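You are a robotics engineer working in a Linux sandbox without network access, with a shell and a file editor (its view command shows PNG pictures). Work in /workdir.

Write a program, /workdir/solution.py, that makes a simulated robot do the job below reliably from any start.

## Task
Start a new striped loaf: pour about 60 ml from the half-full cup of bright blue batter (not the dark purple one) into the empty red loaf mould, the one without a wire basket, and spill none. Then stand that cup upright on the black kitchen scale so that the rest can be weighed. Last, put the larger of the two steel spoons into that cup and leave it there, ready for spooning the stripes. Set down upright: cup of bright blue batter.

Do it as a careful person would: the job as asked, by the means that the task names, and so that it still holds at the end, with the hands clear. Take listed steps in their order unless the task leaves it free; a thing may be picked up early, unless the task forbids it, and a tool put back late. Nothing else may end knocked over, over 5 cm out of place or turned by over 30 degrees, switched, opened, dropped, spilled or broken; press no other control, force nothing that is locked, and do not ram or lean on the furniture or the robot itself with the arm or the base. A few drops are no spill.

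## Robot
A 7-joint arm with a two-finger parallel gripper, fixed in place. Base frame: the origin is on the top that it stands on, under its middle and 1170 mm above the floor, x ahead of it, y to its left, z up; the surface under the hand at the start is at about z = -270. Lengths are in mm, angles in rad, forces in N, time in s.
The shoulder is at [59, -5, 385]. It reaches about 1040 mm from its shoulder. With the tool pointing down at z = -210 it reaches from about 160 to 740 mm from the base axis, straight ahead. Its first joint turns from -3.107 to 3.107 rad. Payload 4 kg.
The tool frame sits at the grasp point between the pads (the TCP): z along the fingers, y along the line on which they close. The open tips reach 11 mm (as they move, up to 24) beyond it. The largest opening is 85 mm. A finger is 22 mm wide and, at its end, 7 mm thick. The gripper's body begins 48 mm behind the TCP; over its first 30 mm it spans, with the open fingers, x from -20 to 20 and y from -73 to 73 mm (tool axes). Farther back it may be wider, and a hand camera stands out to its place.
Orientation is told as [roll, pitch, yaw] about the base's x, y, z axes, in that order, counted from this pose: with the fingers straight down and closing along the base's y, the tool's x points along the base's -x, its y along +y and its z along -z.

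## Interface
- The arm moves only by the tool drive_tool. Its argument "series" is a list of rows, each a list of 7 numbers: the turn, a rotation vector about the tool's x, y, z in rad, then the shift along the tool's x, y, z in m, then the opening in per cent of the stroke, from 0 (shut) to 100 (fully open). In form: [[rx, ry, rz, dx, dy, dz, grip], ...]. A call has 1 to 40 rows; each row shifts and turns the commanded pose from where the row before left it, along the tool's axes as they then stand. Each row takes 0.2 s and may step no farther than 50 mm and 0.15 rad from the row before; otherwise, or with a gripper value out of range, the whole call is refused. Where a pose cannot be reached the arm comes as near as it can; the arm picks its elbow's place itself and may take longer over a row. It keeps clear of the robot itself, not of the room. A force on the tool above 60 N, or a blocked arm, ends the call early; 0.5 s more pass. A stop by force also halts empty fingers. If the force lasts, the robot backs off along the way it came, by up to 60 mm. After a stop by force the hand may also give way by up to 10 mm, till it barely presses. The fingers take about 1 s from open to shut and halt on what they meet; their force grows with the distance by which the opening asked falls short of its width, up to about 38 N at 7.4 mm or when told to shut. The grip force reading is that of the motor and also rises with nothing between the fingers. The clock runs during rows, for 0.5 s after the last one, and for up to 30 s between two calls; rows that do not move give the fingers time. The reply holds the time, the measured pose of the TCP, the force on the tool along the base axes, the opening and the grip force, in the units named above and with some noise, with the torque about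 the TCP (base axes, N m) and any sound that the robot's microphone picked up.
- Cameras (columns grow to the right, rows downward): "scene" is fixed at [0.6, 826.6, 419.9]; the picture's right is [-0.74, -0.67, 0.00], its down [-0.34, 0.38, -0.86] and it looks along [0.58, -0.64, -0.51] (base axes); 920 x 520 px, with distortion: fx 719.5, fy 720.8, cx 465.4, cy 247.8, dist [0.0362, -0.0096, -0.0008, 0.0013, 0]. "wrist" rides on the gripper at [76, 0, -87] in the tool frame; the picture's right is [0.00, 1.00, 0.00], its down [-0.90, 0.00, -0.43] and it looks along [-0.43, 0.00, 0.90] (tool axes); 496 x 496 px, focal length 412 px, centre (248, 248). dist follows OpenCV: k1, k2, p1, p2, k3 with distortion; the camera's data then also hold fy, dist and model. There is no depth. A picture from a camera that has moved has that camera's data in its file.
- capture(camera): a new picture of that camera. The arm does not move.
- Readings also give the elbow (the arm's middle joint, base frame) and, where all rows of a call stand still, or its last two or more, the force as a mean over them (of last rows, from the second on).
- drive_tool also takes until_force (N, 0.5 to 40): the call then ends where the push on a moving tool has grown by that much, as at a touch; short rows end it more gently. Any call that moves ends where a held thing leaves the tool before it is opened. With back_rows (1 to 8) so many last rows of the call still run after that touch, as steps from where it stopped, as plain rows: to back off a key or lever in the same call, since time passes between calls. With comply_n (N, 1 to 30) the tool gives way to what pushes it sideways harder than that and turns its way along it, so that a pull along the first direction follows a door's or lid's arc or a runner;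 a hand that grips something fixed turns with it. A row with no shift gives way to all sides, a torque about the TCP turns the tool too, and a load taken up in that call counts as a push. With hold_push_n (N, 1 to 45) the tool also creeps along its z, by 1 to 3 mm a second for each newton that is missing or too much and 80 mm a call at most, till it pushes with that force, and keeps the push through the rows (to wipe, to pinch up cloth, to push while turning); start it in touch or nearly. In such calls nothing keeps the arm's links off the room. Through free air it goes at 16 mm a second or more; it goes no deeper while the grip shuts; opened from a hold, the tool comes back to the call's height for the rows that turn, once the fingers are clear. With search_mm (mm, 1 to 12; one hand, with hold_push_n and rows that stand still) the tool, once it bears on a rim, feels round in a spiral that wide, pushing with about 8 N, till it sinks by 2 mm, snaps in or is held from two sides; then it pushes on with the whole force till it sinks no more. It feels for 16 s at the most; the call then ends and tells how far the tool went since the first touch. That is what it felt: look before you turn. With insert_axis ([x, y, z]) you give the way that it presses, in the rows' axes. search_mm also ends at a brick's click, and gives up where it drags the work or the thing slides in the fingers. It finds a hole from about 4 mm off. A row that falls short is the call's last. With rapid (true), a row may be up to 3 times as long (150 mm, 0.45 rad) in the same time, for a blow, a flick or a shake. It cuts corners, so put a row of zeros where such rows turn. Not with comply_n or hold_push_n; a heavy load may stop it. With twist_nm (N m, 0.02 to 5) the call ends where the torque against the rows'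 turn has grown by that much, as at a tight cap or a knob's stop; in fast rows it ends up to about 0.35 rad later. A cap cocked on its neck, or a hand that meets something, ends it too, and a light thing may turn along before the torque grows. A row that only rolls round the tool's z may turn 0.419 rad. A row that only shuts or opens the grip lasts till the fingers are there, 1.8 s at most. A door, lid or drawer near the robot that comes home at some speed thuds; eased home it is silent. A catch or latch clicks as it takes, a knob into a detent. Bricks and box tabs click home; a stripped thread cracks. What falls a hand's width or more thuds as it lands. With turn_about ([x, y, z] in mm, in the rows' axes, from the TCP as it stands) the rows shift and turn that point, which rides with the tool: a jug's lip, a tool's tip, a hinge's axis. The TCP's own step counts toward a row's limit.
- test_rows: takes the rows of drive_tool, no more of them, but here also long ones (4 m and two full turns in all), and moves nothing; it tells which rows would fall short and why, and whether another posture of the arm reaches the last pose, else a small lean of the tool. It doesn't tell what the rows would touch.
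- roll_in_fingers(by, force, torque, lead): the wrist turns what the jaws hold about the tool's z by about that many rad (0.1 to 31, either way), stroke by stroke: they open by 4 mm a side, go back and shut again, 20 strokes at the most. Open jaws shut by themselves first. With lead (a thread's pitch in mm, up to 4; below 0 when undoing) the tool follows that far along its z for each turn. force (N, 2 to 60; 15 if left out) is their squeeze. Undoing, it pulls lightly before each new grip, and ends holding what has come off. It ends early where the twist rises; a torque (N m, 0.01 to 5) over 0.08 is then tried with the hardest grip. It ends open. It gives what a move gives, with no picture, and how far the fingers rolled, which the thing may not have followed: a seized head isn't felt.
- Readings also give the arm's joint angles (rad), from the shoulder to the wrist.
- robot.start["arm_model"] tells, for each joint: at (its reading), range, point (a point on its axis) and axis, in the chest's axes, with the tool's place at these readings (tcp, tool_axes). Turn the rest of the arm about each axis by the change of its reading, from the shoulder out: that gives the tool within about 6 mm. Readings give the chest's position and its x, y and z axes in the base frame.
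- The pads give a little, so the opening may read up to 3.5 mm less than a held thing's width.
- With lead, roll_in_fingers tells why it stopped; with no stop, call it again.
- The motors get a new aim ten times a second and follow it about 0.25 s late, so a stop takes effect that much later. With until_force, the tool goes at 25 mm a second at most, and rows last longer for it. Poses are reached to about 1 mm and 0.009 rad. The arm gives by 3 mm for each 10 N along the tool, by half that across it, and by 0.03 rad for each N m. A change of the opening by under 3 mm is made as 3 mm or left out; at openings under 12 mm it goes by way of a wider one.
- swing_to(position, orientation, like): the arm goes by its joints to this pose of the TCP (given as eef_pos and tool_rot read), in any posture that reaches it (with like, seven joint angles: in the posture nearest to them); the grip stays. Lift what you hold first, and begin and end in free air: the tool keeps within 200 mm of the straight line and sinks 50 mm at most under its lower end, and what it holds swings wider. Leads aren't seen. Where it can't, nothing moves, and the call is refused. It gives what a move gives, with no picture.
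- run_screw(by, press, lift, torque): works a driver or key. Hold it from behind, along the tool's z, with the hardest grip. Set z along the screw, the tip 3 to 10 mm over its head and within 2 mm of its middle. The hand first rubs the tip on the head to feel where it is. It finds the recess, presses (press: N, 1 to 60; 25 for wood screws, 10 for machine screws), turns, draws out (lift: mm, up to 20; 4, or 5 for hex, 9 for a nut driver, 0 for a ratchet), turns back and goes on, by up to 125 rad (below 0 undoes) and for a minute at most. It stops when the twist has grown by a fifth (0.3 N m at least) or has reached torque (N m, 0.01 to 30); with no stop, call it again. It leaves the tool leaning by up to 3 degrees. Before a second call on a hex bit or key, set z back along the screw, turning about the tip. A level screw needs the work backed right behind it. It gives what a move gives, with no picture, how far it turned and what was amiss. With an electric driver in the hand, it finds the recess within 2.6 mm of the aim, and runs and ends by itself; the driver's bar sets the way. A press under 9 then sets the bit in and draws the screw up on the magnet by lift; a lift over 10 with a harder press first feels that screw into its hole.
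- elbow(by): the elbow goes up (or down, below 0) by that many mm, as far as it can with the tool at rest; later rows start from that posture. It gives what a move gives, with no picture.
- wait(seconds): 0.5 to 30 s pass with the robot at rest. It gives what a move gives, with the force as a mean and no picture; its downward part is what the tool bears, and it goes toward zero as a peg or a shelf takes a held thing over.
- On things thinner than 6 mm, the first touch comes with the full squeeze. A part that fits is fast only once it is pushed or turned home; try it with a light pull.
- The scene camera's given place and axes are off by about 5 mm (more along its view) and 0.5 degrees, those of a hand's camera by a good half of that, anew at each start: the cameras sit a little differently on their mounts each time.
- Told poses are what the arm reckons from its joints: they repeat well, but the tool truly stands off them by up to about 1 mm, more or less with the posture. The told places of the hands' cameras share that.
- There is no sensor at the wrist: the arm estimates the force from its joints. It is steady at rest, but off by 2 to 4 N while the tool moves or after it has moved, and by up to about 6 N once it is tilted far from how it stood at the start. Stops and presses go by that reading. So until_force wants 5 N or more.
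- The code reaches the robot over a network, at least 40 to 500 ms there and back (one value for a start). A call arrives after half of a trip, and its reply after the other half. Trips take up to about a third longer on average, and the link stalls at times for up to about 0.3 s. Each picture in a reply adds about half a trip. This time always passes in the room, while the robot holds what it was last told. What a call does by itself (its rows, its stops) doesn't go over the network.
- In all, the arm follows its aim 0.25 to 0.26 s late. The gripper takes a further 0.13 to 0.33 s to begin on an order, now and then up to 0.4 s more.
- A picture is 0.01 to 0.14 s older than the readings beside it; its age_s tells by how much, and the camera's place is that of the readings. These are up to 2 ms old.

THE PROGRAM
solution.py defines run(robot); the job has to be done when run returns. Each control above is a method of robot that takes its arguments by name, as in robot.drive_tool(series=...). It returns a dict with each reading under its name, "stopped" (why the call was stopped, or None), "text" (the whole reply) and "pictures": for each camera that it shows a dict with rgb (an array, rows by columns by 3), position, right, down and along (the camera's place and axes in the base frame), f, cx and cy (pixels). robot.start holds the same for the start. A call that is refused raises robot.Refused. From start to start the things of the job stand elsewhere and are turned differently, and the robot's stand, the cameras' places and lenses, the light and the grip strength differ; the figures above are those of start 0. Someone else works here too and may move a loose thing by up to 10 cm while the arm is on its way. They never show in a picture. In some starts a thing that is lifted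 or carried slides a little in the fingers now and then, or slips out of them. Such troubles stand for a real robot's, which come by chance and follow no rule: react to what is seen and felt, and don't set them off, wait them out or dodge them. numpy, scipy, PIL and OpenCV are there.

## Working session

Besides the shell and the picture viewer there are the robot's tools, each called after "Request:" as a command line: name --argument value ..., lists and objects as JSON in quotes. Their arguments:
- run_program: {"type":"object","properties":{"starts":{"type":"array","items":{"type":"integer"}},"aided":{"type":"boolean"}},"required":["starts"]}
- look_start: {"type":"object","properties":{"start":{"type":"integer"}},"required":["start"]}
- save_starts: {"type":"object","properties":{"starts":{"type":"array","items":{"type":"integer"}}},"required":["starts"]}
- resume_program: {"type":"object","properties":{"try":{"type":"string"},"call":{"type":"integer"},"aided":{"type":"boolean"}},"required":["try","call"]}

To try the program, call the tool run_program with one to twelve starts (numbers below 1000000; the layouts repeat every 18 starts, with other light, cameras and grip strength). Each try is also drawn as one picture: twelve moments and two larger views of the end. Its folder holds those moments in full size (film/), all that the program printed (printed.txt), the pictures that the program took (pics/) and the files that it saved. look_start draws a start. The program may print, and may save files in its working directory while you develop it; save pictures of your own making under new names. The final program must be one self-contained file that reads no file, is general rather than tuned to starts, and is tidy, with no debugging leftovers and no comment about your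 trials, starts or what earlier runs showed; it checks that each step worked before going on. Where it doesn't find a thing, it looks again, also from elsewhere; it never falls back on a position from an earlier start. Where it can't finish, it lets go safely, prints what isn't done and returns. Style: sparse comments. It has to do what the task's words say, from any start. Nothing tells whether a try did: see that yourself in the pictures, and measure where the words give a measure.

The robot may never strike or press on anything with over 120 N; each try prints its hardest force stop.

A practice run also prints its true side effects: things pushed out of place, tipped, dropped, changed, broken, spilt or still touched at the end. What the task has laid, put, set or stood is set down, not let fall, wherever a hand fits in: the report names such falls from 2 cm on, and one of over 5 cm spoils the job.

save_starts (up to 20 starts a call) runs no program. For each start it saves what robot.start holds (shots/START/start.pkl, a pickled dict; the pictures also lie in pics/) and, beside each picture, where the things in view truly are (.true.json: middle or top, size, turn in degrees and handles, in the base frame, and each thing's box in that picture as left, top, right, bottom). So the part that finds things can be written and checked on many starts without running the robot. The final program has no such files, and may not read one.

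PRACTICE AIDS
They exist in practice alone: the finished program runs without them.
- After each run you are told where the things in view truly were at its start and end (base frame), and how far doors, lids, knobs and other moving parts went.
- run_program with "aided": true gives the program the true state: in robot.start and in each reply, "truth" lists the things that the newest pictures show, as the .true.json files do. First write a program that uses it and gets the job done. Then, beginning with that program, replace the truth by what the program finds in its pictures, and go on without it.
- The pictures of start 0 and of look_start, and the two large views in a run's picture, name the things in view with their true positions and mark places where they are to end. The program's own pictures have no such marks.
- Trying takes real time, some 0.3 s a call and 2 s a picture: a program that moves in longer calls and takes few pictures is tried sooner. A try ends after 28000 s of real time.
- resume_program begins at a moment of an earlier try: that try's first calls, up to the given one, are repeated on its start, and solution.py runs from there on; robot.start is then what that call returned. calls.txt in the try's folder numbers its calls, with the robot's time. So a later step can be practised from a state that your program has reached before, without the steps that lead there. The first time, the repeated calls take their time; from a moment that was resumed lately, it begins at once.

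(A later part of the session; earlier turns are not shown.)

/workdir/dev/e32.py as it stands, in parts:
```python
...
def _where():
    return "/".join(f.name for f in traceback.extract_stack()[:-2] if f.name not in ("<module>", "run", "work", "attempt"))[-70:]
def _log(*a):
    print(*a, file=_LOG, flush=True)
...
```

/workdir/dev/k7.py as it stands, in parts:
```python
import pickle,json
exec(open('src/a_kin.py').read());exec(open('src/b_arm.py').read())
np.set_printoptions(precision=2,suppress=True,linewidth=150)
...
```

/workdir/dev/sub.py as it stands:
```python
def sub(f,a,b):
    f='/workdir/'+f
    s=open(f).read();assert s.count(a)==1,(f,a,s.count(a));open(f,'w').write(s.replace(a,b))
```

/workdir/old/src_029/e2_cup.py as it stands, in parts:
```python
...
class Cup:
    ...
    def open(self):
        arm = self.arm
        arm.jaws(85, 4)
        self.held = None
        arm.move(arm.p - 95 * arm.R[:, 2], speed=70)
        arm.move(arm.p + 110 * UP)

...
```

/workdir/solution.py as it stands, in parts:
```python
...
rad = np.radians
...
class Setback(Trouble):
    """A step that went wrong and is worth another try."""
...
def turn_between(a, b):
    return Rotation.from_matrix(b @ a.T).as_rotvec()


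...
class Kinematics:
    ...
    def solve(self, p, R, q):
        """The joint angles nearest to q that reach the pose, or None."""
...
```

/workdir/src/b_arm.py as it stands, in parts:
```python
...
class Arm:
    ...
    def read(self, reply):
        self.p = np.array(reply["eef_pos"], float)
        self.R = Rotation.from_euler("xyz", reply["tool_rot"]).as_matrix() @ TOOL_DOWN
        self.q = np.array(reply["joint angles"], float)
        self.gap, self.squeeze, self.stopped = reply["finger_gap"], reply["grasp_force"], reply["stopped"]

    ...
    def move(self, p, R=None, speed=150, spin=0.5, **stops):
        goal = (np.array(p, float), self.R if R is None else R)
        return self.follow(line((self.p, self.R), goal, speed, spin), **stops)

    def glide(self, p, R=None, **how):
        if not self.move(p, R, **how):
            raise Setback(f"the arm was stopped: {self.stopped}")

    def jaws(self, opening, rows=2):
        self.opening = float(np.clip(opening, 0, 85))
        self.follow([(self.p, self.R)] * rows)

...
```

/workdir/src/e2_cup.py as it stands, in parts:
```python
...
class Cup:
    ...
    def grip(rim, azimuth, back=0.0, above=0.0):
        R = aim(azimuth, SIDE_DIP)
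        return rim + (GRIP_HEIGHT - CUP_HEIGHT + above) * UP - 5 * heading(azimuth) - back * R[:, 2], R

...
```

```bash
cd /workdir; cat src/a_kin.py; cat src/e2_cup.py
```

```text
"""Pour 60 ml of blue batter into the empty mould, stand the cup on the scale, put the large spoon in it."""
from contextlib import suppress
from functools import cache
from itertools import product

import cv2
import numpy as np
from scipy.ndimage import map_coordinates
from scipy.optimize import least_squares, minimize
from scipy.spatial.transform import Rotation

rad = np.radians
UP = np.array([0.0, 0.0, 1.0])
TOOL_DOWN = np.diag([-1.0, 1.0, -1.0])
COUNTER = -270.0
MOULD_TOP, PAN_TOP = COUNTER + 95, COUNTER + 19


class Trouble(Exception):
    """A step that cannot be completed."""


class Setback(Trouble):
    """A step that went wrong and is worth another try."""


def unit(v):
    return v / np.linalg.norm(v, axis=-1, keepdims=True)


def turn(vector):
    return Rotation.from_rotvec(vector).as_matrix()


def turn_between(a, b):
    return Rotation.from_matrix(b @ a.T).as_rotvec()


def heading(azimuth):
    return np.array([np.cos(azimuth), np.sin(azimuth), 0.0])


def yaw_of(vector):
    return np.arctan2(vector[1], vector[0])


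def wrap(angle):
    return (angle + np.pi) % (2 * np.pi) - np.pi


def bearing(point):
    return np.arctan2(point[1], point[0] - 60)


def aim(azimuth, dip, roll=0.0):
    """Tool axes with the fingers dipping below the heading and, unrolled, the camera on top."""
    z = np.cos(dip) * heading(azimuth) - np.sin(dip) * UP
    x = np.sin(dip) * heading(azimuth) + np.cos(dip) * UP
    return np.column_stack([x, np.cross(z, x), z]) @ turn([0, 0, roll])


def line(start, goal, speed, spin):
    """Poses 0.2 s apart on a straight line, eased at both ends."""
    shift, twist = goal[0] - start[0], turn_between(start[1], goal[1])
    count = int(np.ceil(7.5 * max(np.linalg.norm(shift) / speed, np.linalg.norm(twist) / spin, 0.1)))
    u = np.arange(1, count + 1) / count
    return [(start[0] + k * shift, turn(k * twist) @ start[1]) for k in u * u * (3 - 2 * u)]


class Kinematics:
    def __init__(self, start):
        model = start["arm_model"]
        chest, origin = np.array(start["chest axes"]).T, np.array(start["chest position"])
        self.at = np.array(model["at"])
        self.low, self.high = np.array(model["range"]).T
        # Where the first joint brings the upper arm too near the robot's own body.
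        self.stop = 1.66 - np.pi if self.at[1] < 0 else 1.82
        self.points = np.array(model["point"]) @ chest.T + origin
        self.axes = unit(np.array(model["axis"]) @ chest.T)
        self.tcp = chest @ model["tcp"] + origin
        self.tool = Rotation.from_matrix(chest @ np.array(model["tool_axes"]).T).as_matrix()
        tcp, tool, points, axes = self.forward(np.zeros(7))
        self.shoulder = np.array([*points[0, :2], points[1, 2]])
        self.upper, self.fore, self.hand = np.diff([points[1, 2], points[3, 2], points[5, 2], tcp[2]])
        self.wrist_signs = np.sign(np.diag(axes[4:] @ tool[:, [2, 1, 2]]))

    def forward(self, q):
        """TCP, tool axes, and a point on and the direction of each joint's axis."""
        R, shift = np.eye(3), np.zeros(3)
        points, axes = np.zeros((7, 3)), np.zeros((7, 3))
        for i, step in enumerate(turn(self.axes * (q - self.at)[:, None])):
            points[i], axes[i] = R @ self.points[i] + shift, R @ self.axes[i]
            R = R @ step
            shift = points[i] - R @ self.points[i]
        return R @ self.tcp + shift, R @ self.tool, points, axes

    def solve(self, p, R, q):
        """The joint angles nearest to q that reach the pose, or None."""
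        low, high = self.low + 0.04, np.r_[self.stop, self.high[1:] - 0.04]
        q = np.clip(q, low, high)
        for _ in range(25):
            tcp, tool, points, axes = self.forward(q)
            error = np.r_[(p - tcp) / 400, turn_between(tool, R)]
            if np.abs(error).max() < 1e-3:
                return q
            J = np.vstack([np.cross(axes, tcp - points).T / 400, axes.T])
            for _ in range(2):
                step = J.T @ np.linalg.solve(J @ J.T + 5e-4 * np.eye(6), error)
                J[:, ((q <= low) & (step < 0)) | ((q >= high) & (step > 0))] = 0
            q = np.clip(q + step * min(1, 0.3 / (np.abs(step).max() + 1e-9)), low, high)
        return None

    def mirror(self, q):
        """The same posture with the shoulder turned the way it was at the start."""
        return np.r_[q[0] - np.pi, -q[1], q[2] - np.pi, q[3:]] if self.at[1] < 0 else q

    def postures(self, p, R, swivel):
        """Both wrist solutions with the elbow swung out of the vertical plane by the swivel angle."""
        reach = p - self.hand * R[:, 2] - self.shoulder
        span, way = np.linalg.norm(reach), unit(reach)
        if span > self.upper + self.fore - 4:
            return []
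        along = (span ** 2 + self.upper ** 2 - self.fore ** 2) / (2 * span)
        out = turn(-swivel * way) @ unit(UP - way * way[2])
        elbow = along * way + np.sqrt(max(self.upper ** 2 - along ** 2, 0)) * out
        q = np.zeros(7)
        q[:2] = np.arctan2(elbow[1], elbow[0]), np.arccos(elbow[2] / self.upper)
        fore = (turn(q[0] * UP) @ turn([0, q[1], 0])).T @ unit(reach - elbow)
        q[2:4] = -np.arctan2(fore[1], fore[0]), np.arccos(fore[2])
        q = self.mirror(q)
        rest = self.forward(q)[1].T @ R
        first, last = np.arctan2(rest[1, 2], rest[0, 2]), np.arctan2(rest[2, 1], -rest[2, 0])
        bend = np.arccos(np.clip(rest[2, 2], -1, 1))
        found = []
        for wrist in ((first, bend, last), (first + np.pi, -bend, last + np.pi)):
            guess = np.r_[q[:4], wrap(np.array(wrist)) * self.wrist_signs]
            if self.margin(guess) > 0:
                found.append(self.solve(p, R, guess))
        return [q for q in found if q is not None]

    def margin(self, q):
        return np.minimum(q - self.low, self.high - q).min()


SIDE_DIP, GRIP_HEIGHT = rad(22), 56.0
CARRY = MOULD_TOP + 35 + CUP_HEIGHT


class Cup:
    """The cup of blue batter: its rim's middle where it last stood, and its rim and axis in the hand."""

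    def __init__(self, bench):
        self.bench, self.arm = bench, bench.arm
        self.rim = self.held = self.filled = None

    def locate(self):
        for view in self.bench.views("cup", self.rim):
            rim, score = max((find_cup(view, floor) for floor in (COUNTER, PAN_TOP)), key=lambda fit: fit[1])
            if score > 0.27:
                self.rim = rim
                return view
        raise Trouble("the cup of blue batter was not found standing")

    @staticmethod
    def grip(rim, azimuth, back=0.0, above=0.0):
        R = aim(azimuth, SIDE_DIP)
        return rim + (GRIP_HEIGHT - CUP_HEIGHT + above) * UP - 5 * heading(azimuth) - back * R[:, 2], R

    def approach(self, rim):
        """The heading with the most room for the hand, how far back it comes down, and the posture above there."""
        arm, boxes, options = self.arm, self.bench.boxes(), []
        for back in (100, 60, 48):
            for azimuth in bearing(rim) - rad(np.arange(30, 100, 7)):
                way = [self.grip(rim, azimuth, *stage) for stage in ((back, 120), (back, 0), (0, 0))]
                for hover in [q for q in arm.postures(*way[0]) if abs(q[6]) < 1.5][:1]:
                    beside, there = (arm.rehearse(hover, way[1:end], boxes) for end in (2, 3))
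                    if there is not None:
                        room = min(arm.clearance(beside, boxes), arm.clearance(there, boxes), 40)
                        options.append((room + 100 * arm.kin.margin(there), azimuth, back, hover))
            if options:
                return max(options, key=lambda option: option[0])[1:]
        raise Trouble("the cup is out of reach")

    def take(self):
        arm = self.arm
        self.locate()
        rim = self.rim
        azimuth, first, hover = self.approach(rim)
        arm.go(hover)
        depths, shore = np.arange(25, 75, 0.2), 0
        for back, speed in ((first, 150), (0.55 * first, 80), (0, 50)):
            arm.glide(*self.grip(rim, azimuth, back), speed=speed)
            view = arm.look()
            rim, axis, seen = fit_rim(view, rim, UP)
            if seen < 0.6 or axis[2] < 0.99 or abs(rim[2] - self.rim[2]) > 6:
                arm.glide(*self.grip(self.rim, azimuth, first), speed=70)
                raise Setback("the cup is no longer where it stood")
            shore = shore + shore_scores(view, rim, depths)
        self.filled = self.filled or volume(depths[shore.argmax()])
        arm.glide(*self.grip(rim, azimuth), speed=30)
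        self.held = arm.R.T @ (rim - arm.p), arm.R.T @ UP
        arm.jaws(72, 4)
        self.check()
        arm.glide(arm.p + 15 * UP, speed=40)
        self.check()

    def check(self):
        """Keep a gentle hold of the cup and see how it now sits in the fingers."""
        arm = self.arm
        while arm.squeeze < 10 and arm.opening > 62:
            arm.jaws(arm.opening - 3.1, 3)
        if arm.gap < arm.opening + 1:
            raise Setback("the cup is not in the fingers")
        *held, seen = track_rim(arm.look(), *self.held)
        if seen > 0.7:
            self.held = held

    def pose(self, rim, azimuth, tilt=np.zeros(3)):
        """The tool's pose that puts the held cup's rim there, tilted by a rotation vector."""
        R = aim(azimuth, SIDE_DIP)
        R = turn(tilt) @ turn(np.cross(R @ self.held[1], UP)) @ R
        return rim - R @ self.held[0], R

    def rim_in_hand(self):
        return self.arm.p + self.arm.R @ self.held[0]

    def carry(self, xy=None, azimuth=None):
        """Take the cup upright, above the moulds, to a place and a heading; what is left out stays."""
        arm = self.arm
        start = np.r_[self.rim_in_hand()[:2], yaw_of(arm.R[:, 2])]
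        goal = np.r_[start[:2] if xy is None else xy[:2], start[2] if azimuth is None else azimuth]
        for x, y, azimuth in np.linspace(start, goal, int(abs(goal[2] - start[2]) / rad(45)) + 2)[1:]:
            arm.glide(*self.pose(np.array([x, y, CARRY]), azimuth), speed=100, spin=0.4)
            arm.raise_elbow()

    def pour_pose(self, tilt):
        """The cup tilted along the mould towards the robot, its lip low over the middle line."""
        along, outward = self.bench.mould_axis(), bearing(self.bench.mould.middle)
        forward = along + np.clip(wrap(outward + rad(138) - along), -rad(22), rad(22)) + tilt / 2 - rad(46)
        lip, way = self.bench.pouring_place(), heading(forward)
        lip[2] = MOULD_TOP + 35 + CUP_HEIGHT * max(np.cos(tilt + TAPER), 0)
        rim = lip - RIM * (np.cos(tilt) * way - np.sin(tilt) * UP)
        return self.pose(rim, wrap(forward - rad(64)), tilt * np.cross(UP, way))

    def tilted(self):
        return np.degrees(np.arccos(min(self.arm.R[2] @ self.held[1], 1)))

    def tilt(self, angle, rate):
        """Turn the cup about its lip to an angle, in degrees and degrees a second."""
        arm = self.arm
        angles = np.linspace(self.tilted(), angle, int(np.ceil(5 * abs(angle - self.tilted()) / rate)) + 1)
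        first, *poses = (self.pour_pose(rad(angle)) for angle in angles)
        if not arm.follow(line((arm.p, arm.R), first, 60, 0.25) + poses):
            raise Setback(f"the pour was stopped: {arm.stopped}")

    def bring_to_mould(self):
        p, R = self.pour_pose(0)
        self.carry()
        self.carry(p + R @ self.held[0], bearing(p) - rad(30))
        self.carry(azimuth=yaw_of(R[:, 2]))
        if self.bench.changed(self.rim_in_hand()):
            p, R = self.pour_pose(0)
            self.carry(p + R @ self.held[0], yaw_of(R[:, 2]))
        self.check()

    def pour(self, angle):
        """The batter is stiff, so the tilt sets the amount; a second tilt frees what stuck in the first."""
        for pause, hold in ((50, 3), (angle - 15, 4)):
            self.tilt(pause, 15)
            self.check()
            self.tilt(angle, 15)
            self.arm.wait(hold)
        self.drain()

    def drain(self):
        """Right the cup and let its lip drip off over the mould."""
        self.tilt(0, 18)
        self.carry()
        self.arm.wait(5)

    def bring_over(self, rim):
        azimuth = self.approach(rim)[0]
        self.carry(azimuth=min(yaw_of(self.arm.R[:, 2]), bearing(self.arm.p) - rad(35)))
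        self.check()
        self.carry(rim, azimuth)

    def bring_to_scale(self):
        self.bench.changed(self.rim_in_hand())
        self.bring_over(self.bench.pan())
        if self.bench.changed(self.rim_in_hand()):
            self.bring_over(self.bench.pan())

    def lowered(self, rim, height):
        """The pose over a standing place; a cup pitched in the fingers leans a little, to keep the wrist up."""
        azimuth = yaw_of(self.arm.R[:, 2])
        lean = np.clip(rad(16) + np.arcsin(self.held[1][2]), 0, rad(8))
        rim = rim + (height + 34 * lean) * UP + lean * CUP_HEIGHT * heading(azimuth)
        return self.pose(rim, azimuth, lean * np.cross(UP, heading(azimuth)))

    def stand(self, rim):
        arm = self.arm
        arm.glide(*self.lowered(rim, 20), speed=70)
        self.check()
        arm.glide(*self.lowered(rim, 6), speed=40)
        arm.move(*self.lowered(rim, -1.5), speed=8, until_force=7)
        self.rim = rim
        self.release()

    def on_pan(self):
        """Look whether the cup stands wholly on the scale's pan."""
        scale, score = find_scale([self.locate()])
        if score > 0.45 and np.linalg.norm(scale.middle - self.bench.scale.middle) > 12:
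            self.bench.scale = scale
        return (np.abs((self.rim - self.bench.pan()) @ self.bench.scale.axes) < [32, 32, 10]).all()

    def release(self):
        arm = self.arm
        arm.jaws(85, 4)
        self.held = None
        arm.move(arm.p - 95 * arm.R[:, 2], speed=70)
        arm.move(arm.p + 110 * UP)

    def let_go(self):
        """Put the cup back where it stood, if it is still in the hand."""
        if self.arm.gap < self.arm.opening + 1:
            return self.release()
        if self.tilted() > 25:
            self.drain()
        self.bring_over(self.rim)
        self.stand(self.rim)
```

```bash
cd /workdir; cat src/e1_bench.py src/e3_spoon.py src/f_run.py
```

```text
LOOKOUTS = {"mould": [(740, 370), (620, 480), (760, 280), (560, 330)],
            "scale": [(410, 220), (480, 300), (350, 320)],
            "spare cup": [(260, 320), (190, 340), (220, 420)],
            "cup": [(440, 420), (360, 480), (560, 480), (400, 280), (600, 340)],
            "spoon": [(560, 510), (430, 490), (700, 510), (330, 470), (480, 370), (680, 340), (300, 300), (280, 220)]}


class Bench:
    """What stands where on the counter."""

    def __init__(self, arm):
        self.arm = arm
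        self.mould = self.scale = None
        self.others = []
        self.outset = arm.look("scene")

    def views(self, name, near=None):
        """Pictures from one lookout after another."""
        for x, y in ([] if near is None else [near[:2]]) + LOOKOUTS[name]:
            view = self.arm.peer(np.array([x, y, COUNTER + 30]), bearing((x, y)) - rad(60), 400)
            if view:
                yield view

    def locate(self, name, finder, least):
        seen = []
        for view in self.views(name):
            seen.append(view)
            box, score = finder(seen)
            if score > least and len(seen) > 1:
                return box
        raise Trouble(f"the {name} was not found")

    def survey(self):
        self.mould = self.locate("mould", find_mould, 0.6)
        self.scale = self.locate("scale", find_scale, 0.45)
        spares = (find_cup(view, blue=False) for view in self.views("spare cup"))
        self.others = next(([cup_box(rim)] for rim, score in spares if score > 0.15), [])

    def changed(self, rim):
        """Whether the mould or the scale has been moved; if so, its new place is noted. The cup's rim is given."""
        view = self.arm.look("scene")
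        view.hide(cup_box(rim).corners())
        mould, scale = (trace(box, self.outset, view) for box in (self.mould, self.scale))
        self.mould, self.scale = mould or self.mould, scale or self.scale
        return bool(mould or scale)

    def mould_axis(self):
        """The heading along the mould towards the robot."""
        return self.mould.yaw + np.pi * (np.cos(self.mould.yaw - bearing(self.mould.middle)) > 0)

    def pouring_place(self):
        return self.mould.middle + 50 * heading(self.mould_axis())

    def poured(self):
        view = self.arm.peer(self.pouring_place() - 40 * UP, self.mould_axis() + np.pi, 380)
        return pool_volume(view or next(self.views("mould", self.mould.middle)), self.mould)

    def boxes(self):
        return [self.mould, self.scale, *self.others]

    def pan(self):
        """Where the cup's rim is when it stands in the middle of the scale's pan."""
        return np.r_[(self.scale.middle - 18 * heading(self.scale.yaw))[:2], PAN_TOP + CUP_HEIGHT]


SPOON_PITCH, HOVER = rad(65), 135.0
STAGES = np.array([(400, 480, COUNTER), (340, 480, COUNTER), (470, 545, COUNTER), (370, 565, COUNTER)])
# Grips: the place along the spoon, the hand's heading from that of the bowl, and its dip.
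LAST_GRIP = (-22, 0, rad(45))
SHIFT_GRIPS = [(0, turned, rad(dip)) for dip in (90, 70, 58, 46, 38) for turned in (0, np.pi)] + [LAST_GRIP]
LIFTS, SKEWS, SHARES = (8, 42, 135), (0, 12, -12, 24, -24, 34, -34), (1, 0.75, 0.5, 0)
FINGERTIPS = np.array([11, 7, 23.5])


class Spoon:
    """The large spoon; a pose of it is its middle and its axes, the first of which points to the bowl."""

    def __init__(self, bench, cup):
        self.bench, self.arm, self.cup = bench, bench.arm, cup
        self.near = self.held = self.way_back = None

    def boxes(self):
        return [*self.bench.boxes(), cup_box(self.cup.rim)]

    def locate(self):
        for view in self.bench.views("spoon", self.near):
            for box in (self.bench.mould, cup_box(self.cup.rim), *self.bench.others):
                view.hide(box.corners())
            xy, yaw, score = find_spoon(view)
            if score > 0.3:
                pose, fit = self.refine(view, (np.r_[xy, COUNTER], turn(yaw * UP)))
                if score + fit > 0.85:
                    self.near = xy
                    return pose
        return None

    @staticmethod
    def refine(view, pose):
        (middle, axes), fit = fit_spoon(view, pose, 10 * UP, np.array([6, 6, 0, 0.42, 0, 0.075]))
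        return (middle + 10 * (axes[:, 2] - UP), turn(yaw_of(axes[:, 0]) * UP)), fit

    @staticmethod
    def grip(pose, grip, above=0.0):
        """The tool's pose with the lowest corners of the pads beside the handle, just over the counter."""
        (middle, axes), (along, turned, dip) = pose, grip
        azimuth = yaw_of(axes[:, 0]) + turned
        p = middle + along * axes[:, 0] - 10 * np.cos(dip) * heading(azimuth)
        return np.r_[p[:2], COUNTER + 23.5 * np.sin(dip) + 11 * np.cos(dip) + 1.3 + above], aim(azimuth, dip)

    def plan(self, pose, grips, lifts=(8,), skews=(0,), shares=(1,)):
        """A grip and a way, as low as can be, that bring the spoon near and turn its bowl away from the robot.

        At the limit of its reach the hand comes askew, and the closing pads swing the spoon into line.
        """
        arm, boxes, (middle, axes) = self.arm, self.boxes(), pose
        front = max(600, (middle + SPOON @ axes.T)[:, 1].max() - 10)

        @cache
        def hovers(grip, opening):
            return [q for q in arm.postures(*self.grip(pose, grip, HOVER), boxes)
                    if arm.rehearse(q, [self.grip(pose, grip)], boxes, opening) is not None]

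        for lift, skew, share, stage in product(lifts, rad(skews), shares, STAGES):
            if share == 0 and np.linalg.norm(stage - middle) < 30:
                continue
            opening = 34 + 20 * abs(np.tan(skew))
            swivel = share * wrap(bearing(stage) - yaw_of(axes[:, 0]) - skew)
            way = [(middle + k * (stage - middle), turn(k * swivel * UP) @ axes) for k in np.linspace(0, 1, 6)]
            outlines = np.array([p + (lift - 8) * UP + SPOON @ (turn(skew * UP) @ R).T for p, R in way[1:]])
            if min(box.distance(outlines).min() for box in boxes) < 12 or outlines[-1, :, 1].max() > front:
                continue
            for grip in ((along, turned + skew, dip) for along, turned, dip in grips):
                poses = [self.grip(pose, grip)] + [self.grip(step, grip, lift) for step in way]
                for hover in hovers(grip, opening):
                    if arm.rehearse(hover, poses, boxes, opening) is not None:
                        return grip, opening, hover, poses[2:]
        return None

    def sight(self, pose):
        """The spoon's pose from close by. Pushed along its length it still fits fairly well, so that is tried too."""
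        view = self.arm.look()
        found, fit = self.refine(view, pose)
        here, anywhere = (fit_spoon(view, found, 10 * UP, np.array([along, across, 0, 0, 0, 0.04]), 1)[1]
                          for along, across in ((12, 3), (105, 16)))
        if fit < 0.33 or anywhere > here + 0.05:
            raise Setback("the spoon is no longer where it lay")
        return found

    def fetch(self, pose, grip, opening, hover, way):
        arm = self.arm
        arm.go(hover)
        clear = (height for height in (45, 65, 90)
                 if arm.rehearse(hover, [self.grip(pose, grip, height - 8)], self.boxes()) is not None)
        arm.glide(*self.grip(pose, grip, next(clear, HOVER)))
        pose = self.sight(pose)
        arm.jaws(opening)
        arm.glide(*self.grip(pose, grip, 8), speed=60)
        p, R = self.grip(pose, grip)
        arm.move(p, R, speed=15, until_force=8)
        arm.jaws(0, 4)
        self.held, self.way_back = (arm.R.T @ (pose[0] - arm.p), arm.R.T @ pose[1]), None
        if not 1.2 < arm.gap < 14 or arm.p[2] > p[2] + 3:
            raise Setback("the fingers missed the spoon's handle")
        arm.glide(np.r_[arm.p[:2], way[0][0][2]], speed=30)
        for step in way:
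            arm.glide(*step, speed=120, spin=0.7)
            self.near = arm.p

    def plan_drag(self, pose):
        """A posture over one end of the spoon, the pose that presses the shut fingers on it, and a clear shift."""
        arm, boxes, (middle, axes) = self.arm, self.boxes(), pose
        outline = middle + SPOON @ axes.T
        least = min(12, *(box.distance(outline).min() - 1 for box in boxes))
        skews = rad(sorted(range(-48, 49, 6), key=abs))
        for along, roll, dip, skew in product((68, 80, -75), rad([0, -90, 90]), rad([70, 58, 46, 38]), skews):
            spot = middle + along * axes[:, 0]
            R = aim(bearing(spot) + skew, dip, roll)
            p = spot + 4 * UP + R @ (np.sign(R[2].round(1)) * FINGERTIPS)
            for hover, stage in product(arm.postures(p + HOVER * UP, R, boxes), STAGES):
                shift = 110 * unit(stage - middle)
                way = outline + np.linspace(0, shift, 8)[:, None]
                if (min(box.distance(way).min() for box in boxes) > least
                        and arm.rehearse(hover, [(p, R), (p + shift, R)], boxes, 0) is not None):
                    return hover, (p, R), shift
        raise Trouble("the spoon is out of reach")

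    def drag(self, hover, pressed, shift):
        arm, (p, R) = self.arm, pressed
        arm.go(hover)
        arm.jaws(0)
        arm.glide(p + 18 * UP, R, speed=80)
        arm.move(p - 3 * UP, speed=8, until_force=6)
        arm.move(arm.p + shift - 1.5 * UP, speed=50)
        self.near = self.near + shift[:2]
        arm.move(arm.p + HOVER * UP)
        arm.jaws(85)

    def check(self):
        """See how the spoon sits in the fingers; it must be held by its edges, with either side up."""
        arm = self.arm
        if arm.gap < 6:
            raise Setback("the spoon has turned in the fingers")
        view, pivot, reach = arm.look(), np.array([LAST_GRIP[0], 0, 10]), np.array([8, 0.5, 0, 0.42, 0.25, 0.05])
        pinch, axes = arm.p + arm.R @ (self.held[0] + self.held[1] @ pivot), arm.R @ self.held[1]
        fits = [fit_spoon(view, (pinch - side @ pivot, side), pivot, reach) for side in (axes, axes * [1, -1, -1])]
        (middle, axes), fit = max(fits, key=lambda fit: fit[1])
        if fit < 0.3:
            raise Setback("the spoon has slid in the fingers")
        self.held = arm.R.T @ (middle - arm.p), arm.R.T @ axes
        return view

    def dipped(self, azimuth, depth, ahead=0):
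        """The tool's pose that holds the spoon steeply, its tip this deep in the cup."""
        R = aim(azimuth, SPOON_PITCH + np.arctan2(self.held[1][0, 0], self.held[1][2, 0]))
        tip = self.cup.rim + (6 + 0.1 * depth + ahead) * heading(azimuth) - depth * UP
        return tip - R @ (self.held[0] + self.held[1] @ SPOON_TIP), R

    def approach(self):
        """The heading and the posture over the cup that are the shortest clear swing away."""
        arm, options = self.arm, []
        for azimuth in bearing(self.cup.rim) + rad(np.arange(55, 120, 15)):
            way = [self.dipped(azimuth, depth) for depth in (-20, DEPTH)]
            for hover in arm.postures(*self.dipped(azimuth, -45, 45)):
                room = min(arm.clearance(q, self.boxes()) for q in np.linspace(arm.q, hover, 14))
                if room > 10 and arm.rehearse(hover, way) is not None:
                    options.append((min(room, 40) - 20 * np.abs(hover - arm.q).sum(), azimuth, hover))
        if not options:
            raise Setback("the spoon cannot be brought over the cup from here")
        return max(options, key=lambda option: option[0])[1:]

    def sight_cup(self, view):
        rim, _, seen = fit_rim(view, self.cup.rim, UP, standing=True)
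        if seen < 0.4:
            raise Setback("the cup is no longer where it stood")
        self.cup.rim = rim

    def take(self):
        """Move the spoon to a better place until the grip that serves for the cup is possible; False if it is gone."""
        for _ in range(7):
            pose = self.locate()
            if pose is None:
                return False
            plan = self.plan(pose, [LAST_GRIP])
            if plan:
                self.fetch(pose, *plan)
                return True
            plan = self.plan(pose, SHIFT_GRIPS, LIFTS, SKEWS, SHARES)
            if plan:
                self.fetch(pose, *plan)
                self.let_go()
            else:
                self.drag(*self.plan_drag(pose))
        raise Trouble("the spoon could not be brought within reach")

    def put_in_cup(self):
        arm = self.arm
        self.check()
        arm.glide(arm.p + 110 * UP)
        azimuth, hover = self.approach()
        self.way_back = arm.q
        arm.swing(hover)
        self.sight_cup(self.check())
        arm.glide(*self.dipped(azimuth, -20), speed=70)
        arm.glide(*self.dipped(azimuth, 45), speed=50)
        arm.move(*self.dipped(azimuth, DEPTH - 8), speed=20, until_force=6)
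        self.release(-arm.R[:, 2])

    def in_cup(self, view):
        self.sight_cup(view)
        return handle_score(view, self.cup.rim) > 0.46

    def release(self, away):
        arm = self.arm
        arm.jaws(35, 4)
        self.held = None
        arm.move(arm.p + 60 * away, speed=60)
        arm.opening = 85.0
        arm.move(arm.p + 60 * UP)

    def let_go(self):
        """Lay the spoon on the counter, if it is still in the hand."""
        arm = self.arm
        if arm.gap > 1.2:
            if self.way_back is not None:
                arm.move(np.r_[arm.p[:2], max(arm.p[2], 25)])
                arm.swing(self.way_back)
            low = np.abs(arm.R[2]) @ FINGERTIPS
            arm.move(np.r_[arm.p[:2], COUNTER + low + 9], speed=100)
            arm.move(np.r_[arm.p[:2], COUNTER + low + 1.3], speed=15, until_force=6)
        self.release(UP)


TILT, TILT_FILL, ML_PER_DEGREE = 92.7, 212.5, 2.5
POUR, WEIGH, PUT_SPOON = "pour 60 ml into the mould", "stand the cup on the scale", "put the large spoon in the cup"


class Job:
    def __init__(self, robot):
        self.arm = Arm(robot)
        self.bench = Bench(self.arm)
        self.cup = Cup(self.bench)
        self.spoon = Spoon(self.bench, self.cup)
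        self.done = dict.fromkeys((POUR, WEIGH, PUT_SPOON), False)

    def let_go(self):
        """Put down what is in the hand, if anything, and lift the hand clear."""
        if not (self.cup.held or self.spoon.held):
            self.arm.move(np.r_[self.arm.p[:2], max(self.arm.p[2], -70)])
            return self.arm.jaws(85)
        for _ in range(3):
            with suppress(Setback):
                return (self.cup if self.cup.held else self.spoon).let_go()
        raise Trouble("what is in the hand could not be put down")

    def attempt(self, step, *arguments):
        for _ in range(15):
            try:
                return step(*arguments)
            except Setback as setback:
                print(f"Trying again: {setback}.")
                self.let_go()
        raise Trouble("it went wrong too often")

    def pour(self, extra):
        """Tilting to the same angle again adds next to nothing, so a pour that was cut short can be repeated."""
        self.done[WEIGH] = False
        self.cup.take()
        self.cup.bring_to_mould()
        self.cup.pour(TILT + np.clip((TILT_FILL - self.cup.filled) / ML_PER_DEGREE, -12, 12) + extra)

    def weigh(self):
        cup = self.cup
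        self.done[WEIGH] = not cup.held and cup.on_pan()
        if not self.done[WEIGH]:
            if not cup.held:
                cup.take()
            cup.bring_to_scale()
            cup.stand(self.bench.pan())
            self.done[WEIGH] = cup.on_pan()
        if not self.done[WEIGH]:
            raise Setback("the cup is not on the pan")

    def put_spoon(self):
        spoon = self.spoon
        if spoon.near is not None:
            self.weigh()
        if spoon.take():
            spoon.put_in_cup()
            if not spoon.in_cup(self.arm.look()):
                raise Setback("the spoon is not in the cup")
        elif not spoon.in_cup(self.cup.locate()):
            raise Trouble("the large spoon was not found")

    def work(self):
        self.arm.get_ready()
        self.bench.survey()
        extra = 0.0
        for _ in range(3):
            self.attempt(self.pour, extra)
            self.attempt(self.weigh)
            amount = self.attempt(self.bench.poured)
            if amount > 44:
                break
            extra += min((57 - amount) / ML_PER_DEGREE, 10)
        else:
            raise Trouble("too little batter is in the mould")
        self.done[POUR] = True
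        self.attempt(self.put_spoon)
        self.done[PUT_SPOON] = True


def run(robot):
    job = Job(robot)
    try:
        job.work()
    except (Trouble, robot.Refused) as trouble:
        print(f"Stopping: {trouble}.")
        with suppress(Trouble, robot.Refused):
            job.let_go()
    undone = [step for step, done in job.done.items() if not done]
    print(f"Not done: {'; '.join(undone)}." if undone else "Done.")
```

```bash
cd /workdir; cat dev/e32.py; cat dev/e33.py; cat dev/sub.py; cat dev/chk.py; cat final.sh; ls runs | tail -15
```

```text
import traceback
_LOG = open("log.txt", "w")
def _where():
    return "/".join(f.name for f in traceback.extract_stack()[:-2] if f.name not in ("<module>", "run", "work", "attempt"))[-70:]
def _log(*a):
    print(*a, file=_LOG, flush=True)
_follow = Arm.follow
def follow(self, poses, **stops):
    ok = _follow(self, poses, **stops)
    d, a = np.linalg.norm(self.p - poses[-1][0]), np.linalg.norm(turn_between(self.R, poses[-1][1]))
    if d > 4 or a > 0.04 or not ok:
        _log("short", _where(), round(d), round(a, 2), self.q.round(2), self.stopped)
    return ok
Arm.follow = follow
_ap = Cup.approach
def ap(self, rim):
    az, back, hover = _ap(self, rim)
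    if self.arm.kin.at[1] > 0 and not self.held:
        back = 48
        hover = self.arm.kin.solve(*self.grip(rim, az, back, 120), hover)
    _log("approach", round(np.degrees(az)), back, hover.round(2))
    return az, back, hover
Cup.approach = ap
class Spy:
    def __init__(self, robot):
        self._r = robot
    def __getattr__(self, name):
        return getattr(self._r, name)
    def swing_to(self, **kw):
        try:
            r = self._r.swing_to(**kw)
        except self._r.Refused:
            _log("refused", _where(), np.round(kw["like"], 2)); raise
        if np.abs(np.array(r["joint angles"]) - kw["like"]).max() > 0.35:
            _log("other", _where(), np.round(kw["like"], 2), np.round(r["joint angles"], 2))
        return r
_run = run
def run(robot):
    np.set_printoptions(suppress=True, linewidth=200)
    _run(Spy(robot))


class Logged:
    def __init__(self, robot):
        self._r = robot; self.start = robot.start; self.Refused = robot.Refused; self.n = 0
    def __getattr__(self, name):
        f = getattr(self._r, name)
        def g(**kw):
            self.n += 1
            try:
                r = f(**kw)
            except self._r.Refused as e:
                print(self.n, name, 'REFUSED', e, {k: np.round(v, 3).tolist() for k, v in kw.items() if k != 'series'}, np.round(kw.get('series', [[0]])[0], 3)); raise
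            if name != 'capture':
                print(self.n, name, len(kw.get('series', [])), np.round(kw.get('like', []), 2), '->', np.round(r['joint angles'], 2), np.round(r['eef_pos']), np.round(r['tool_rot'], 2), r['stopped'])
            return r
        return g

import sys
def run(robot):
    np.set_printoptions(suppress=True, linewidth=200)
    sys.stdout = open('log.txt', 'w')
    job = Job(Logged(robot))
    job.arm.get_ready(); job.bench.survey()
    print('--take'); job.cup.take(); print('--bring', job.bench.mould.middle, job.bench.mould.yaw, job.cup.held)
    job.cup.bring_to_mould()
    sys.stdout.flush()
def sub(f,a,b):
    f='/workdir/'+f
    s=open(f).read();assert s.count(a)==1,(f,a,s.count(a));open(f,'w').write(s.replace(a,b))
exec(open('/workdir/dev/hh.py').read())
cols=[]
for d in sorted(glob.glob(sys.argv[1])):
    s=int(d.split('start')[1]);P=np.array(truth(s)['kitchen scale pan']['top'])
    fs=sorted(glob.glob(d+'/pics/*.png'));k=max(i for i,f in enumerate(fs) if 'scene' in f)
    high=[f for f in fs[k+1:] if json.load(open(f[:-4]+'.json'))['position'][2]>40]
    v=pview(high[0]);u,w=np.meshgrid(np.arange(-42,42,.5),np.arange(80,125,.5))
    im=cv2.remap(v.rgb,v.pixels(P+np.stack([-u,w,0*u],-1)).astype(np.float32),None,cv2.INTER_CUBIC)[...,::-1].clip(0,255).astype(np.uint8).copy()
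    cv2.putText(im,str(s),(2,12),0,.45,(0,255,255),1)
    end=cv2.imread(sorted(glob.glob(d+'/film/*'))[-1]);sc=pview(fs[0]);c=(sc.pixels(P+[40,60,50])*end.shape[1]/920).astype(int);r=int(125*end.shape[1]/920)
    end=end[max(c[1]-r,0):c[1]+r,max(c[0]-r,0):c[0]+r]
    cols.append(np.vstack([im]+[cv2.resize(x,(168,168),interpolation=cv2.INTER_AREA) for x in (cv2.imread(high[0]),cv2.imread(high[1]),cv2.imread(fs[-1]),end)]))
cv2.imwrite('/tmp/m.png',np.hstack(cols))
#!/bin/sh
cd /workdir && cat src/*.py > solution.py && python3 -c "import ast;ast.parse(open('solution.py').read())"
048_start171
049_start160
051_start160
052_start142
052_start160
056_start160
056_start4
059_start16
059_start160
059_start17
059_start900047
059_start900120
059_start900277
060_start160
060_start900277
```

```bash
cd /workdir; python3 - <<'E'
exec(open('dev/sub.py').read())
sub('src/e2_cup.py','''        for x, y, azimuth in np.linspace(start, goal, int(abs(goal[2] - start[2]) / rad(45)) + 2)[1:]:
''','''        legs = int(np.linalg.norm((goal - start) / [110, 110, rad(45)])) + 1
        for x, y, azimuth in np.linspace(start, goal, legs + 1)[1:]:
''')
sub('src/b_arm.py','''    def glide(self, p, R=None, **how):
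        if not self.move(p, R, **how):
            raise Setback(f"the arm was stopped: {self.stopped}")
''','''    def glide(self, p, R=None, **how):
        R = self.R if R is None else R
        if not self.move(p, R, **how):
            raise Setback(f"the arm was stopped: {self.stopped}")
        if np.linalg.norm(p - self.p) > 25 or np.linalg.norm(turn_between(self.R, R)) > 0.2:
            raise Setback("the arm fell short of its goal")
''')
sub('dev/e32.py','''    if self.arm.kin.at[1] > 0 and not self.held:
        back = 48
        hover = self.arm.kin.solve(*self.grip(rim, az, back, 120), hover)
''','')
E
cat >> dev/e32.py <<'E'
_re = Arm.raise_elbow
def re_(self):
    a = self.q.copy(); _re(self)
    _log("elbow", _where()[-30:], a.round(2), self.q.round(2))
Arm.raise_elbow = re_
E
cat src/*.py dev/e32.py > solution.py; python3 -c "import ast;ast.parse(open('solution.py').read())"
```

```text
(no output)
```

Request:
run_program --starts '[160,900047,900295,900192]'

```text
start 160: the program ran to its end; ended at 333 s after 171 calls; force stops 0; side effects: none; picture: runs/061_start160/film.png
truly, at the start (base frame, mm): cup of blue batter middle [325.0, 376.0, -220.0], turned -165.0 degrees; empty loaf mould middle [684.0, 347.0, -222.0], turned 14.0 degrees; kitchen scale pan top [370.0, 182.0, -251.0], turned 180.0 degrees; spoon middle [663.0, 512.0, -261.0], turned -161.0 degrees; lid middle [340.0, 20.0, -161.0], turned 170.0 degrees; alcohol spray trigger middle [404.0, -150.0, -90.0], turned to -0.0 degrees (shut 0.0, open 20.0); bottle of patchouli oil middle [340.0, 20.0, -213.0], turned 170.0 degrees; kitchen scale middle [370.0, 200.0, -260.0], turned 180.0 degrees; alcohol spray middle [378.0, -135.0, -158.0], turned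 150.0 degrees; teaspoon middle [435.0, 79.0, -263.0], turned -99.0 degrees; kitchen roll middle [230.0, -150.0, -155.0], turned 180.0 degrees; kitchen scale tare button middle [315.0, 286.0, -251.0], slid to -0.0 (shut 0.0, open 2.0); microwave plug middle [305.0, -241.0, -100.0], turned 180.0 degrees; swirl stick middle [225.0, 220.0, -267.0], turned -89.0 degrees; empty mixing cup middle [125.0, 280.0, -220.0], turned 180.0 degrees
truly, at the end (base frame, mm): cup of blue batter middle [377.0, 183.0, -201.0], turned 176.0 degrees; empty loaf mould middle [684.0, 347.0, -222.0], turned 14.0 degrees; kitchen scale pan top [370.0, 182.0, -251.0], turned 180.0 degrees; spoon middle [399.0, 157.0, -163.0], turned 128.0 degrees; lid middle [340.0, 20.0, -161.0], turned 170.0 degrees; kitchen scale middle [370.0, 200.0, -260.0], turned 180.0 degrees; kitchen scale tare button middle [315.0, 286.0, -251.0], slid to -0.0 (shut 0.0, open 2.0); bottle of patchouli oil middle [340.0, 20.0, -213.0], turned 170.0 degrees; teaspoon middle [435.0, 79.0, -263.0], turned -100.0 degrees; swirl stick middle [225.0, 220.0, -267.0], turned -89.0 degrees; empty mixing cup middle [125.0, 280.0, -220.0], turned 180.0 degrees; alcohol spray trigger middle [404.0, -150.0, -90.0], turned to -0.0 degrees (shut 0.0, open 20.0); alcohol spray middle [378.0, -135.0, -158.0], turned 150.0 degrees; wire basket middle [702.0, 135.0, -213.0], turned -169.0 degrees; rainbow soap loaf middle [700.0, 134.0, -218.0]; kitchen roll middle [230.0, -150.0, -155.0], turned 180.0 degrees
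truly, parts that move: alcohol spray trigger turns from 0 (shut) to 20 (open) degrees: -0 at the start, -0 to -0 on the way, -0 at the end; kitchen scale tare button slides from 0 (shut) to 2 (open) mm: -0 at the start, -0 to -0 on the way, -0 at the end; microwave door turns from 0 (shut) to 100 (open) degrees: 0 at the start, 0 to 0 on the way, 0 at the end
Done.

start 900047: the program ran to its end; ended at 235 s after 112 calls; force stops 0; side effects: none; picture: runs/061_start900047/film.png
truly, at the start (base frame, mm): cup of blue batter middle [332.0, 374.0, -220.0], turned -10.0 degrees; empty loaf mould middle [630.0, 331.0, -222.0], turned 171.0 degrees; kitchen scale pan top [370.0, 182.0, -251.0], turned 180.0 degrees; spoon middle [387.0, 516.0, -261.0], turned -1.0 degrees; lid middle [340.0, 20.0, -161.0], turned 170.0 degrees; alcohol spray trigger middle [404.0, -150.0, -90.0], turned to -0.0 degrees (shut 0.0, open 20.0); bottle of patchouli oil middle [340.0, 20.0, -213.0], turned 170.0 degrees; kitchen scale middle [370.0, 200.0, -260.0], turned 180.0 degrees; teaspoon middle [435.0, 79.0, -263.0], turned -99.0 degrees; kitchen scale tare button middle [315.0, 286.0, -251.0], slid to -0.0 (shut 0.0, open 2.0); alcohol spray middle [378.0, -135.0, -158.0], turned 150.0 degrees; kitchen roll middle [230.0, -150.0, -155.0], turned 180.0 degrees; swirl stick middle [225.0, 220.0, -267.0], turned -89.0 degrees; microwave plug middle [305.0, -241.0, -100.0], turned 180.0 degrees; empty mixing cup middle [125.0, 280.0, -220.0], turned 180.0 degrees
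truly, at the end (base frame, mm): cup of blue batter middle [372.0, 184.0, -201.0], turned -29.0 degrees; empty loaf mould middle [630.0, 331.0, -222.0], turned 171.0 degrees; kitchen scale pan top [370.0, 182.0, -251.0], turned 180.0 degrees; spoon middle [394.0, 158.0, -163.0], turned 130.0 degrees; lid middle [340.0, 20.0, -161.0], turned 170.0 degrees; kitchen scale middle [370.0, 200.0, -260.0], turned 180.0 degrees; kitchen scale tare button middle [315.0, 286.0, -251.0], slid to -0.0 (shut 0.0, open 2.0); bottle of patchouli oil middle [340.0, 20.0, -213.0], turned 170.0 degrees; teaspoon middle [435.0, 79.0, -263.0], turned -100.0 degrees; swirl stick middle [225.0, 220.0, -267.0], turned -89.0 degrees; empty mixing cup middle [125.0, 280.0, -220.0], turned 180.0 degrees; alcohol spray trigger middle [404.0, -150.0, -90.0], turned to -0.0 degrees (shut 0.0, open 20.0); alcohol spray middle [378.0, -135.0, -158.0], turned 150.0 degrees; wire basket middle [702.0, 135.0, -213.0], turned -169.0 degrees; rainbow soap loaf middle [700.0, 134.0, -218.0]; kitchen roll middle [230.0, -150.0, -155.0], turned 180.0 degrees
truly, parts that move: alcohol spray trigger turns from 0 (shut) to 20 (open) degrees: -0 at the start, -0 to -0 on the way, -0 at the end; kitchen scale tare button slides from 0 (shut) to 2 (open) mm: -0 at the start, -0 to -0 on the way, -0 at the end; microwave door turns from 0 (shut) to 100 (open) degrees: 0 at the start, 0 to 0 on the way, 0 at the end
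Done.

start 900295: the program ran to its end; ended at 271 s after 141 calls; force stops 0; side effects: none; picture: runs/061_start900295/film.png
truly, at the start (base frame, mm): cup of blue batter middle [371.0, 372.0, -220.0], turned -91.0 degrees; empty loaf mould middle [688.0, 372.0, -222.0], turned -5.0 degrees; kitchen scale pan top [370.0, 182.0, -251.0], turned 180.0 degrees; spoon middle [454.0, 527.0, -261.0], turned -118.0 degrees; lid middle [340.0, 20.0, -161.0], turned 170.0 degrees; alcohol spray trigger middle [404.0, -150.0, -90.0], turned to -0.0 degrees (shut 0.0, open 20.0); bottle of patchouli oil middle [340.0, 20.0, -213.0], turned 170.0 degrees; kitchen scale middle [370.0, 200.0, -260.0], turned 180.0 degrees; alcohol spray middle [378.0, -135.0, -158.0], turned 150.0 degrees; teaspoon middle [435.0, 79.0, -263.0], turned -99.0 degrees; kitchen roll middle [230.0, -150.0, -155.0], turned 180.0 degrees; kitchen scale tare button middle [315.0, 286.0, -251.0], slid to -0.0 (shut 0.0, open 2.0); microwave plug middle [305.0, -241.0, -100.0], turned 180.0 degrees; swirl stick middle [225.0, 220.0, -267.0], turned -89.0 degrees; empty mixing cup middle [125.0, 280.0, -220.0], turned 180.0 degrees
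truly, at the end (base frame, mm): cup of blue batter middle [373.0, 185.0, -201.0], turned -108.0 degrees; empty loaf mould middle [688.0, 372.0, -222.0], turned -5.0 degrees; kitchen scale pan top [370.0, 182.0, -251.0], turned 180.0 degrees; spoon middle [396.0, 157.0, -162.0], turned 132.0 degrees; lid middle [340.0, 20.0, -161.0], turned 170.0 degrees; kitchen scale middle [370.0, 200.0, -260.0], turned 180.0 degrees; kitchen scale tare button middle [315.0, 286.0, -251.0], slid to -0.0 (shut 0.0, open 2.0); bottle of patchouli oil middle [340.0, 20.0, -213.0], turned 170.0 degrees; teaspoon middle [435.0, 79.0, -263.0], turned -100.0 degrees; swirl stick middle [225.0, 220.0, -267.0], turned -89.0 degrees; empty mixing cup middle [125.0, 280.0, -220.0], turned 180.0 degrees; alcohol spray trigger middle [404.0, -150.0, -90.0], turned to -0.0 degrees (shut 0.0, open 20.0); alcohol spray middle [378.0, -135.0, -158.0], turned 150.0 degrees; wire basket middle [702.0, 135.0, -213.0], turned -169.0 degrees; rainbow soap loaf middle [700.0, 134.0, -218.0]; kitchen roll middle [230.0, -150.0, -155.0], turned 180.0 degrees
truly, parts that move: alcohol spray trigger turns from 0 (shut) to 20 (open) degrees: -0 at the start, -0 to -0 on the way, -0 at the end; kitchen scale tare button slides from 0 (shut) to 2 (open) mm: -0 at the start, -0 to -0 on the way, -0 at the end; microwave door turns from 0 (shut) to 100 (open) degrees: 0 at the start, 0 to 0 on the way, 0 at the end
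Done.

start 900192: the program ran to its end; ended at 256 s after 126 calls; force stops 0; side effects: none; picture: runs/061_start900192/film.png
truly, at the start (base frame, mm): cup of blue batter middle [387.0, 384.0, -220.0], turned -157.0 degrees; empty loaf mould middle [723.0, 378.0, -222.0], turned -17.0 degrees; kitchen scale pan top [420.0, 182.0, -251.0], turned 180.0 degrees; spoon middle [541.0, 535.0, -261.0], turned -2.0 degrees; alcohol spray trigger middle [454.0, -150.0, -90.0], turned to -0.0 degrees (shut 0.0, open 20.0); lid middle [390.0, 20.0, -161.0], turned 170.0 degrees; bottle of patchouli oil middle [390.0, 20.0, -213.0], turned 170.0 degrees; alcohol spray middle [428.0, -135.0, -158.0], turned 150.0 degrees; teaspoon middle [485.0, 79.0, -263.0], turned -99.0 degrees; rainbow soap loaf middle [750.0, 134.0, -218.0]; wire basket middle [752.0, 135.0, -213.0], turned -169.0 degrees; cup of yellow batter middle [570.0, -125.0, -220.0], turned -175.0 degrees; loaf mould middle [750.0, 135.0, -217.0], turned -169.0 degrees
truly, at the end (base frame, mm): cup of blue batter middle [418.0, 186.0, -201.0], turned 174.0 degrees; empty loaf mould middle [723.0, 378.0, -222.0], turned -17.0 degrees; kitchen scale pan top [420.0, 182.0, -251.0], turned 180.0 degrees; spoon middle [582.0, 492.0, -261.0], turned -3.0 degrees; kitchen scale tare button middle [365.0, 286.0, -251.0], slid to -0.0 (shut 0.0, open 2.0); empty mixing cup middle [175.0, 280.0, -220.0], turned 180.0 degrees; swirl stick middle [275.0, 220.0, -267.0], turned -89.0 degrees; lid middle [390.0, 20.0, -161.0], turned 170.0 degrees; kitchen scale middle [420.0, 200.0, -260.0], turned 180.0 degrees; bottle of patchouli oil middle [390.0, 20.0, -213.0], turned 170.0 degrees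; microwave door middle [16.0, 142.0, -129.0], turned to 0.0 degrees (shut 0.0, open 100.0); teaspoon middle [485.0, 79.0, -263.0], turned -99.0 degrees; sponge middle [10.0, 295.0, -254.0]; alcohol spray trigger middle [454.0, -150.0, -90.0], turned to -0.0 degrees (shut 0.0, open 20.0); kitchen roll middle [280.0, -150.0, -155.0], turned 180.0 degrees; alcohol spray middle [428.0, -135.0, -158.0], turned 150.0 degrees
truly, parts that move: alcohol spray trigger turns from 0 (shut) to 20 (open) degrees: -0 at the start, -0 to -0 on the way, -0 at the end; kitchen scale tare button slides from 0 (shut) to 2 (open) mm: -0 at the start, -0 to -0 on the way, -0 at the end; microwave door turns from 0 (shut) to 100 (open) degrees: 0 at the start, 0 to 0 on the way, 0 at the end; microwave power dial turns from 0 (shut) to 180 (open) degrees: 180 at the start, 180 to 180 on the way, 180 at the end
Trying again: the spoon is no longer where it lay.
Stopping: the large spoon was not found.
Not done: put the large spoon in the cup.
```

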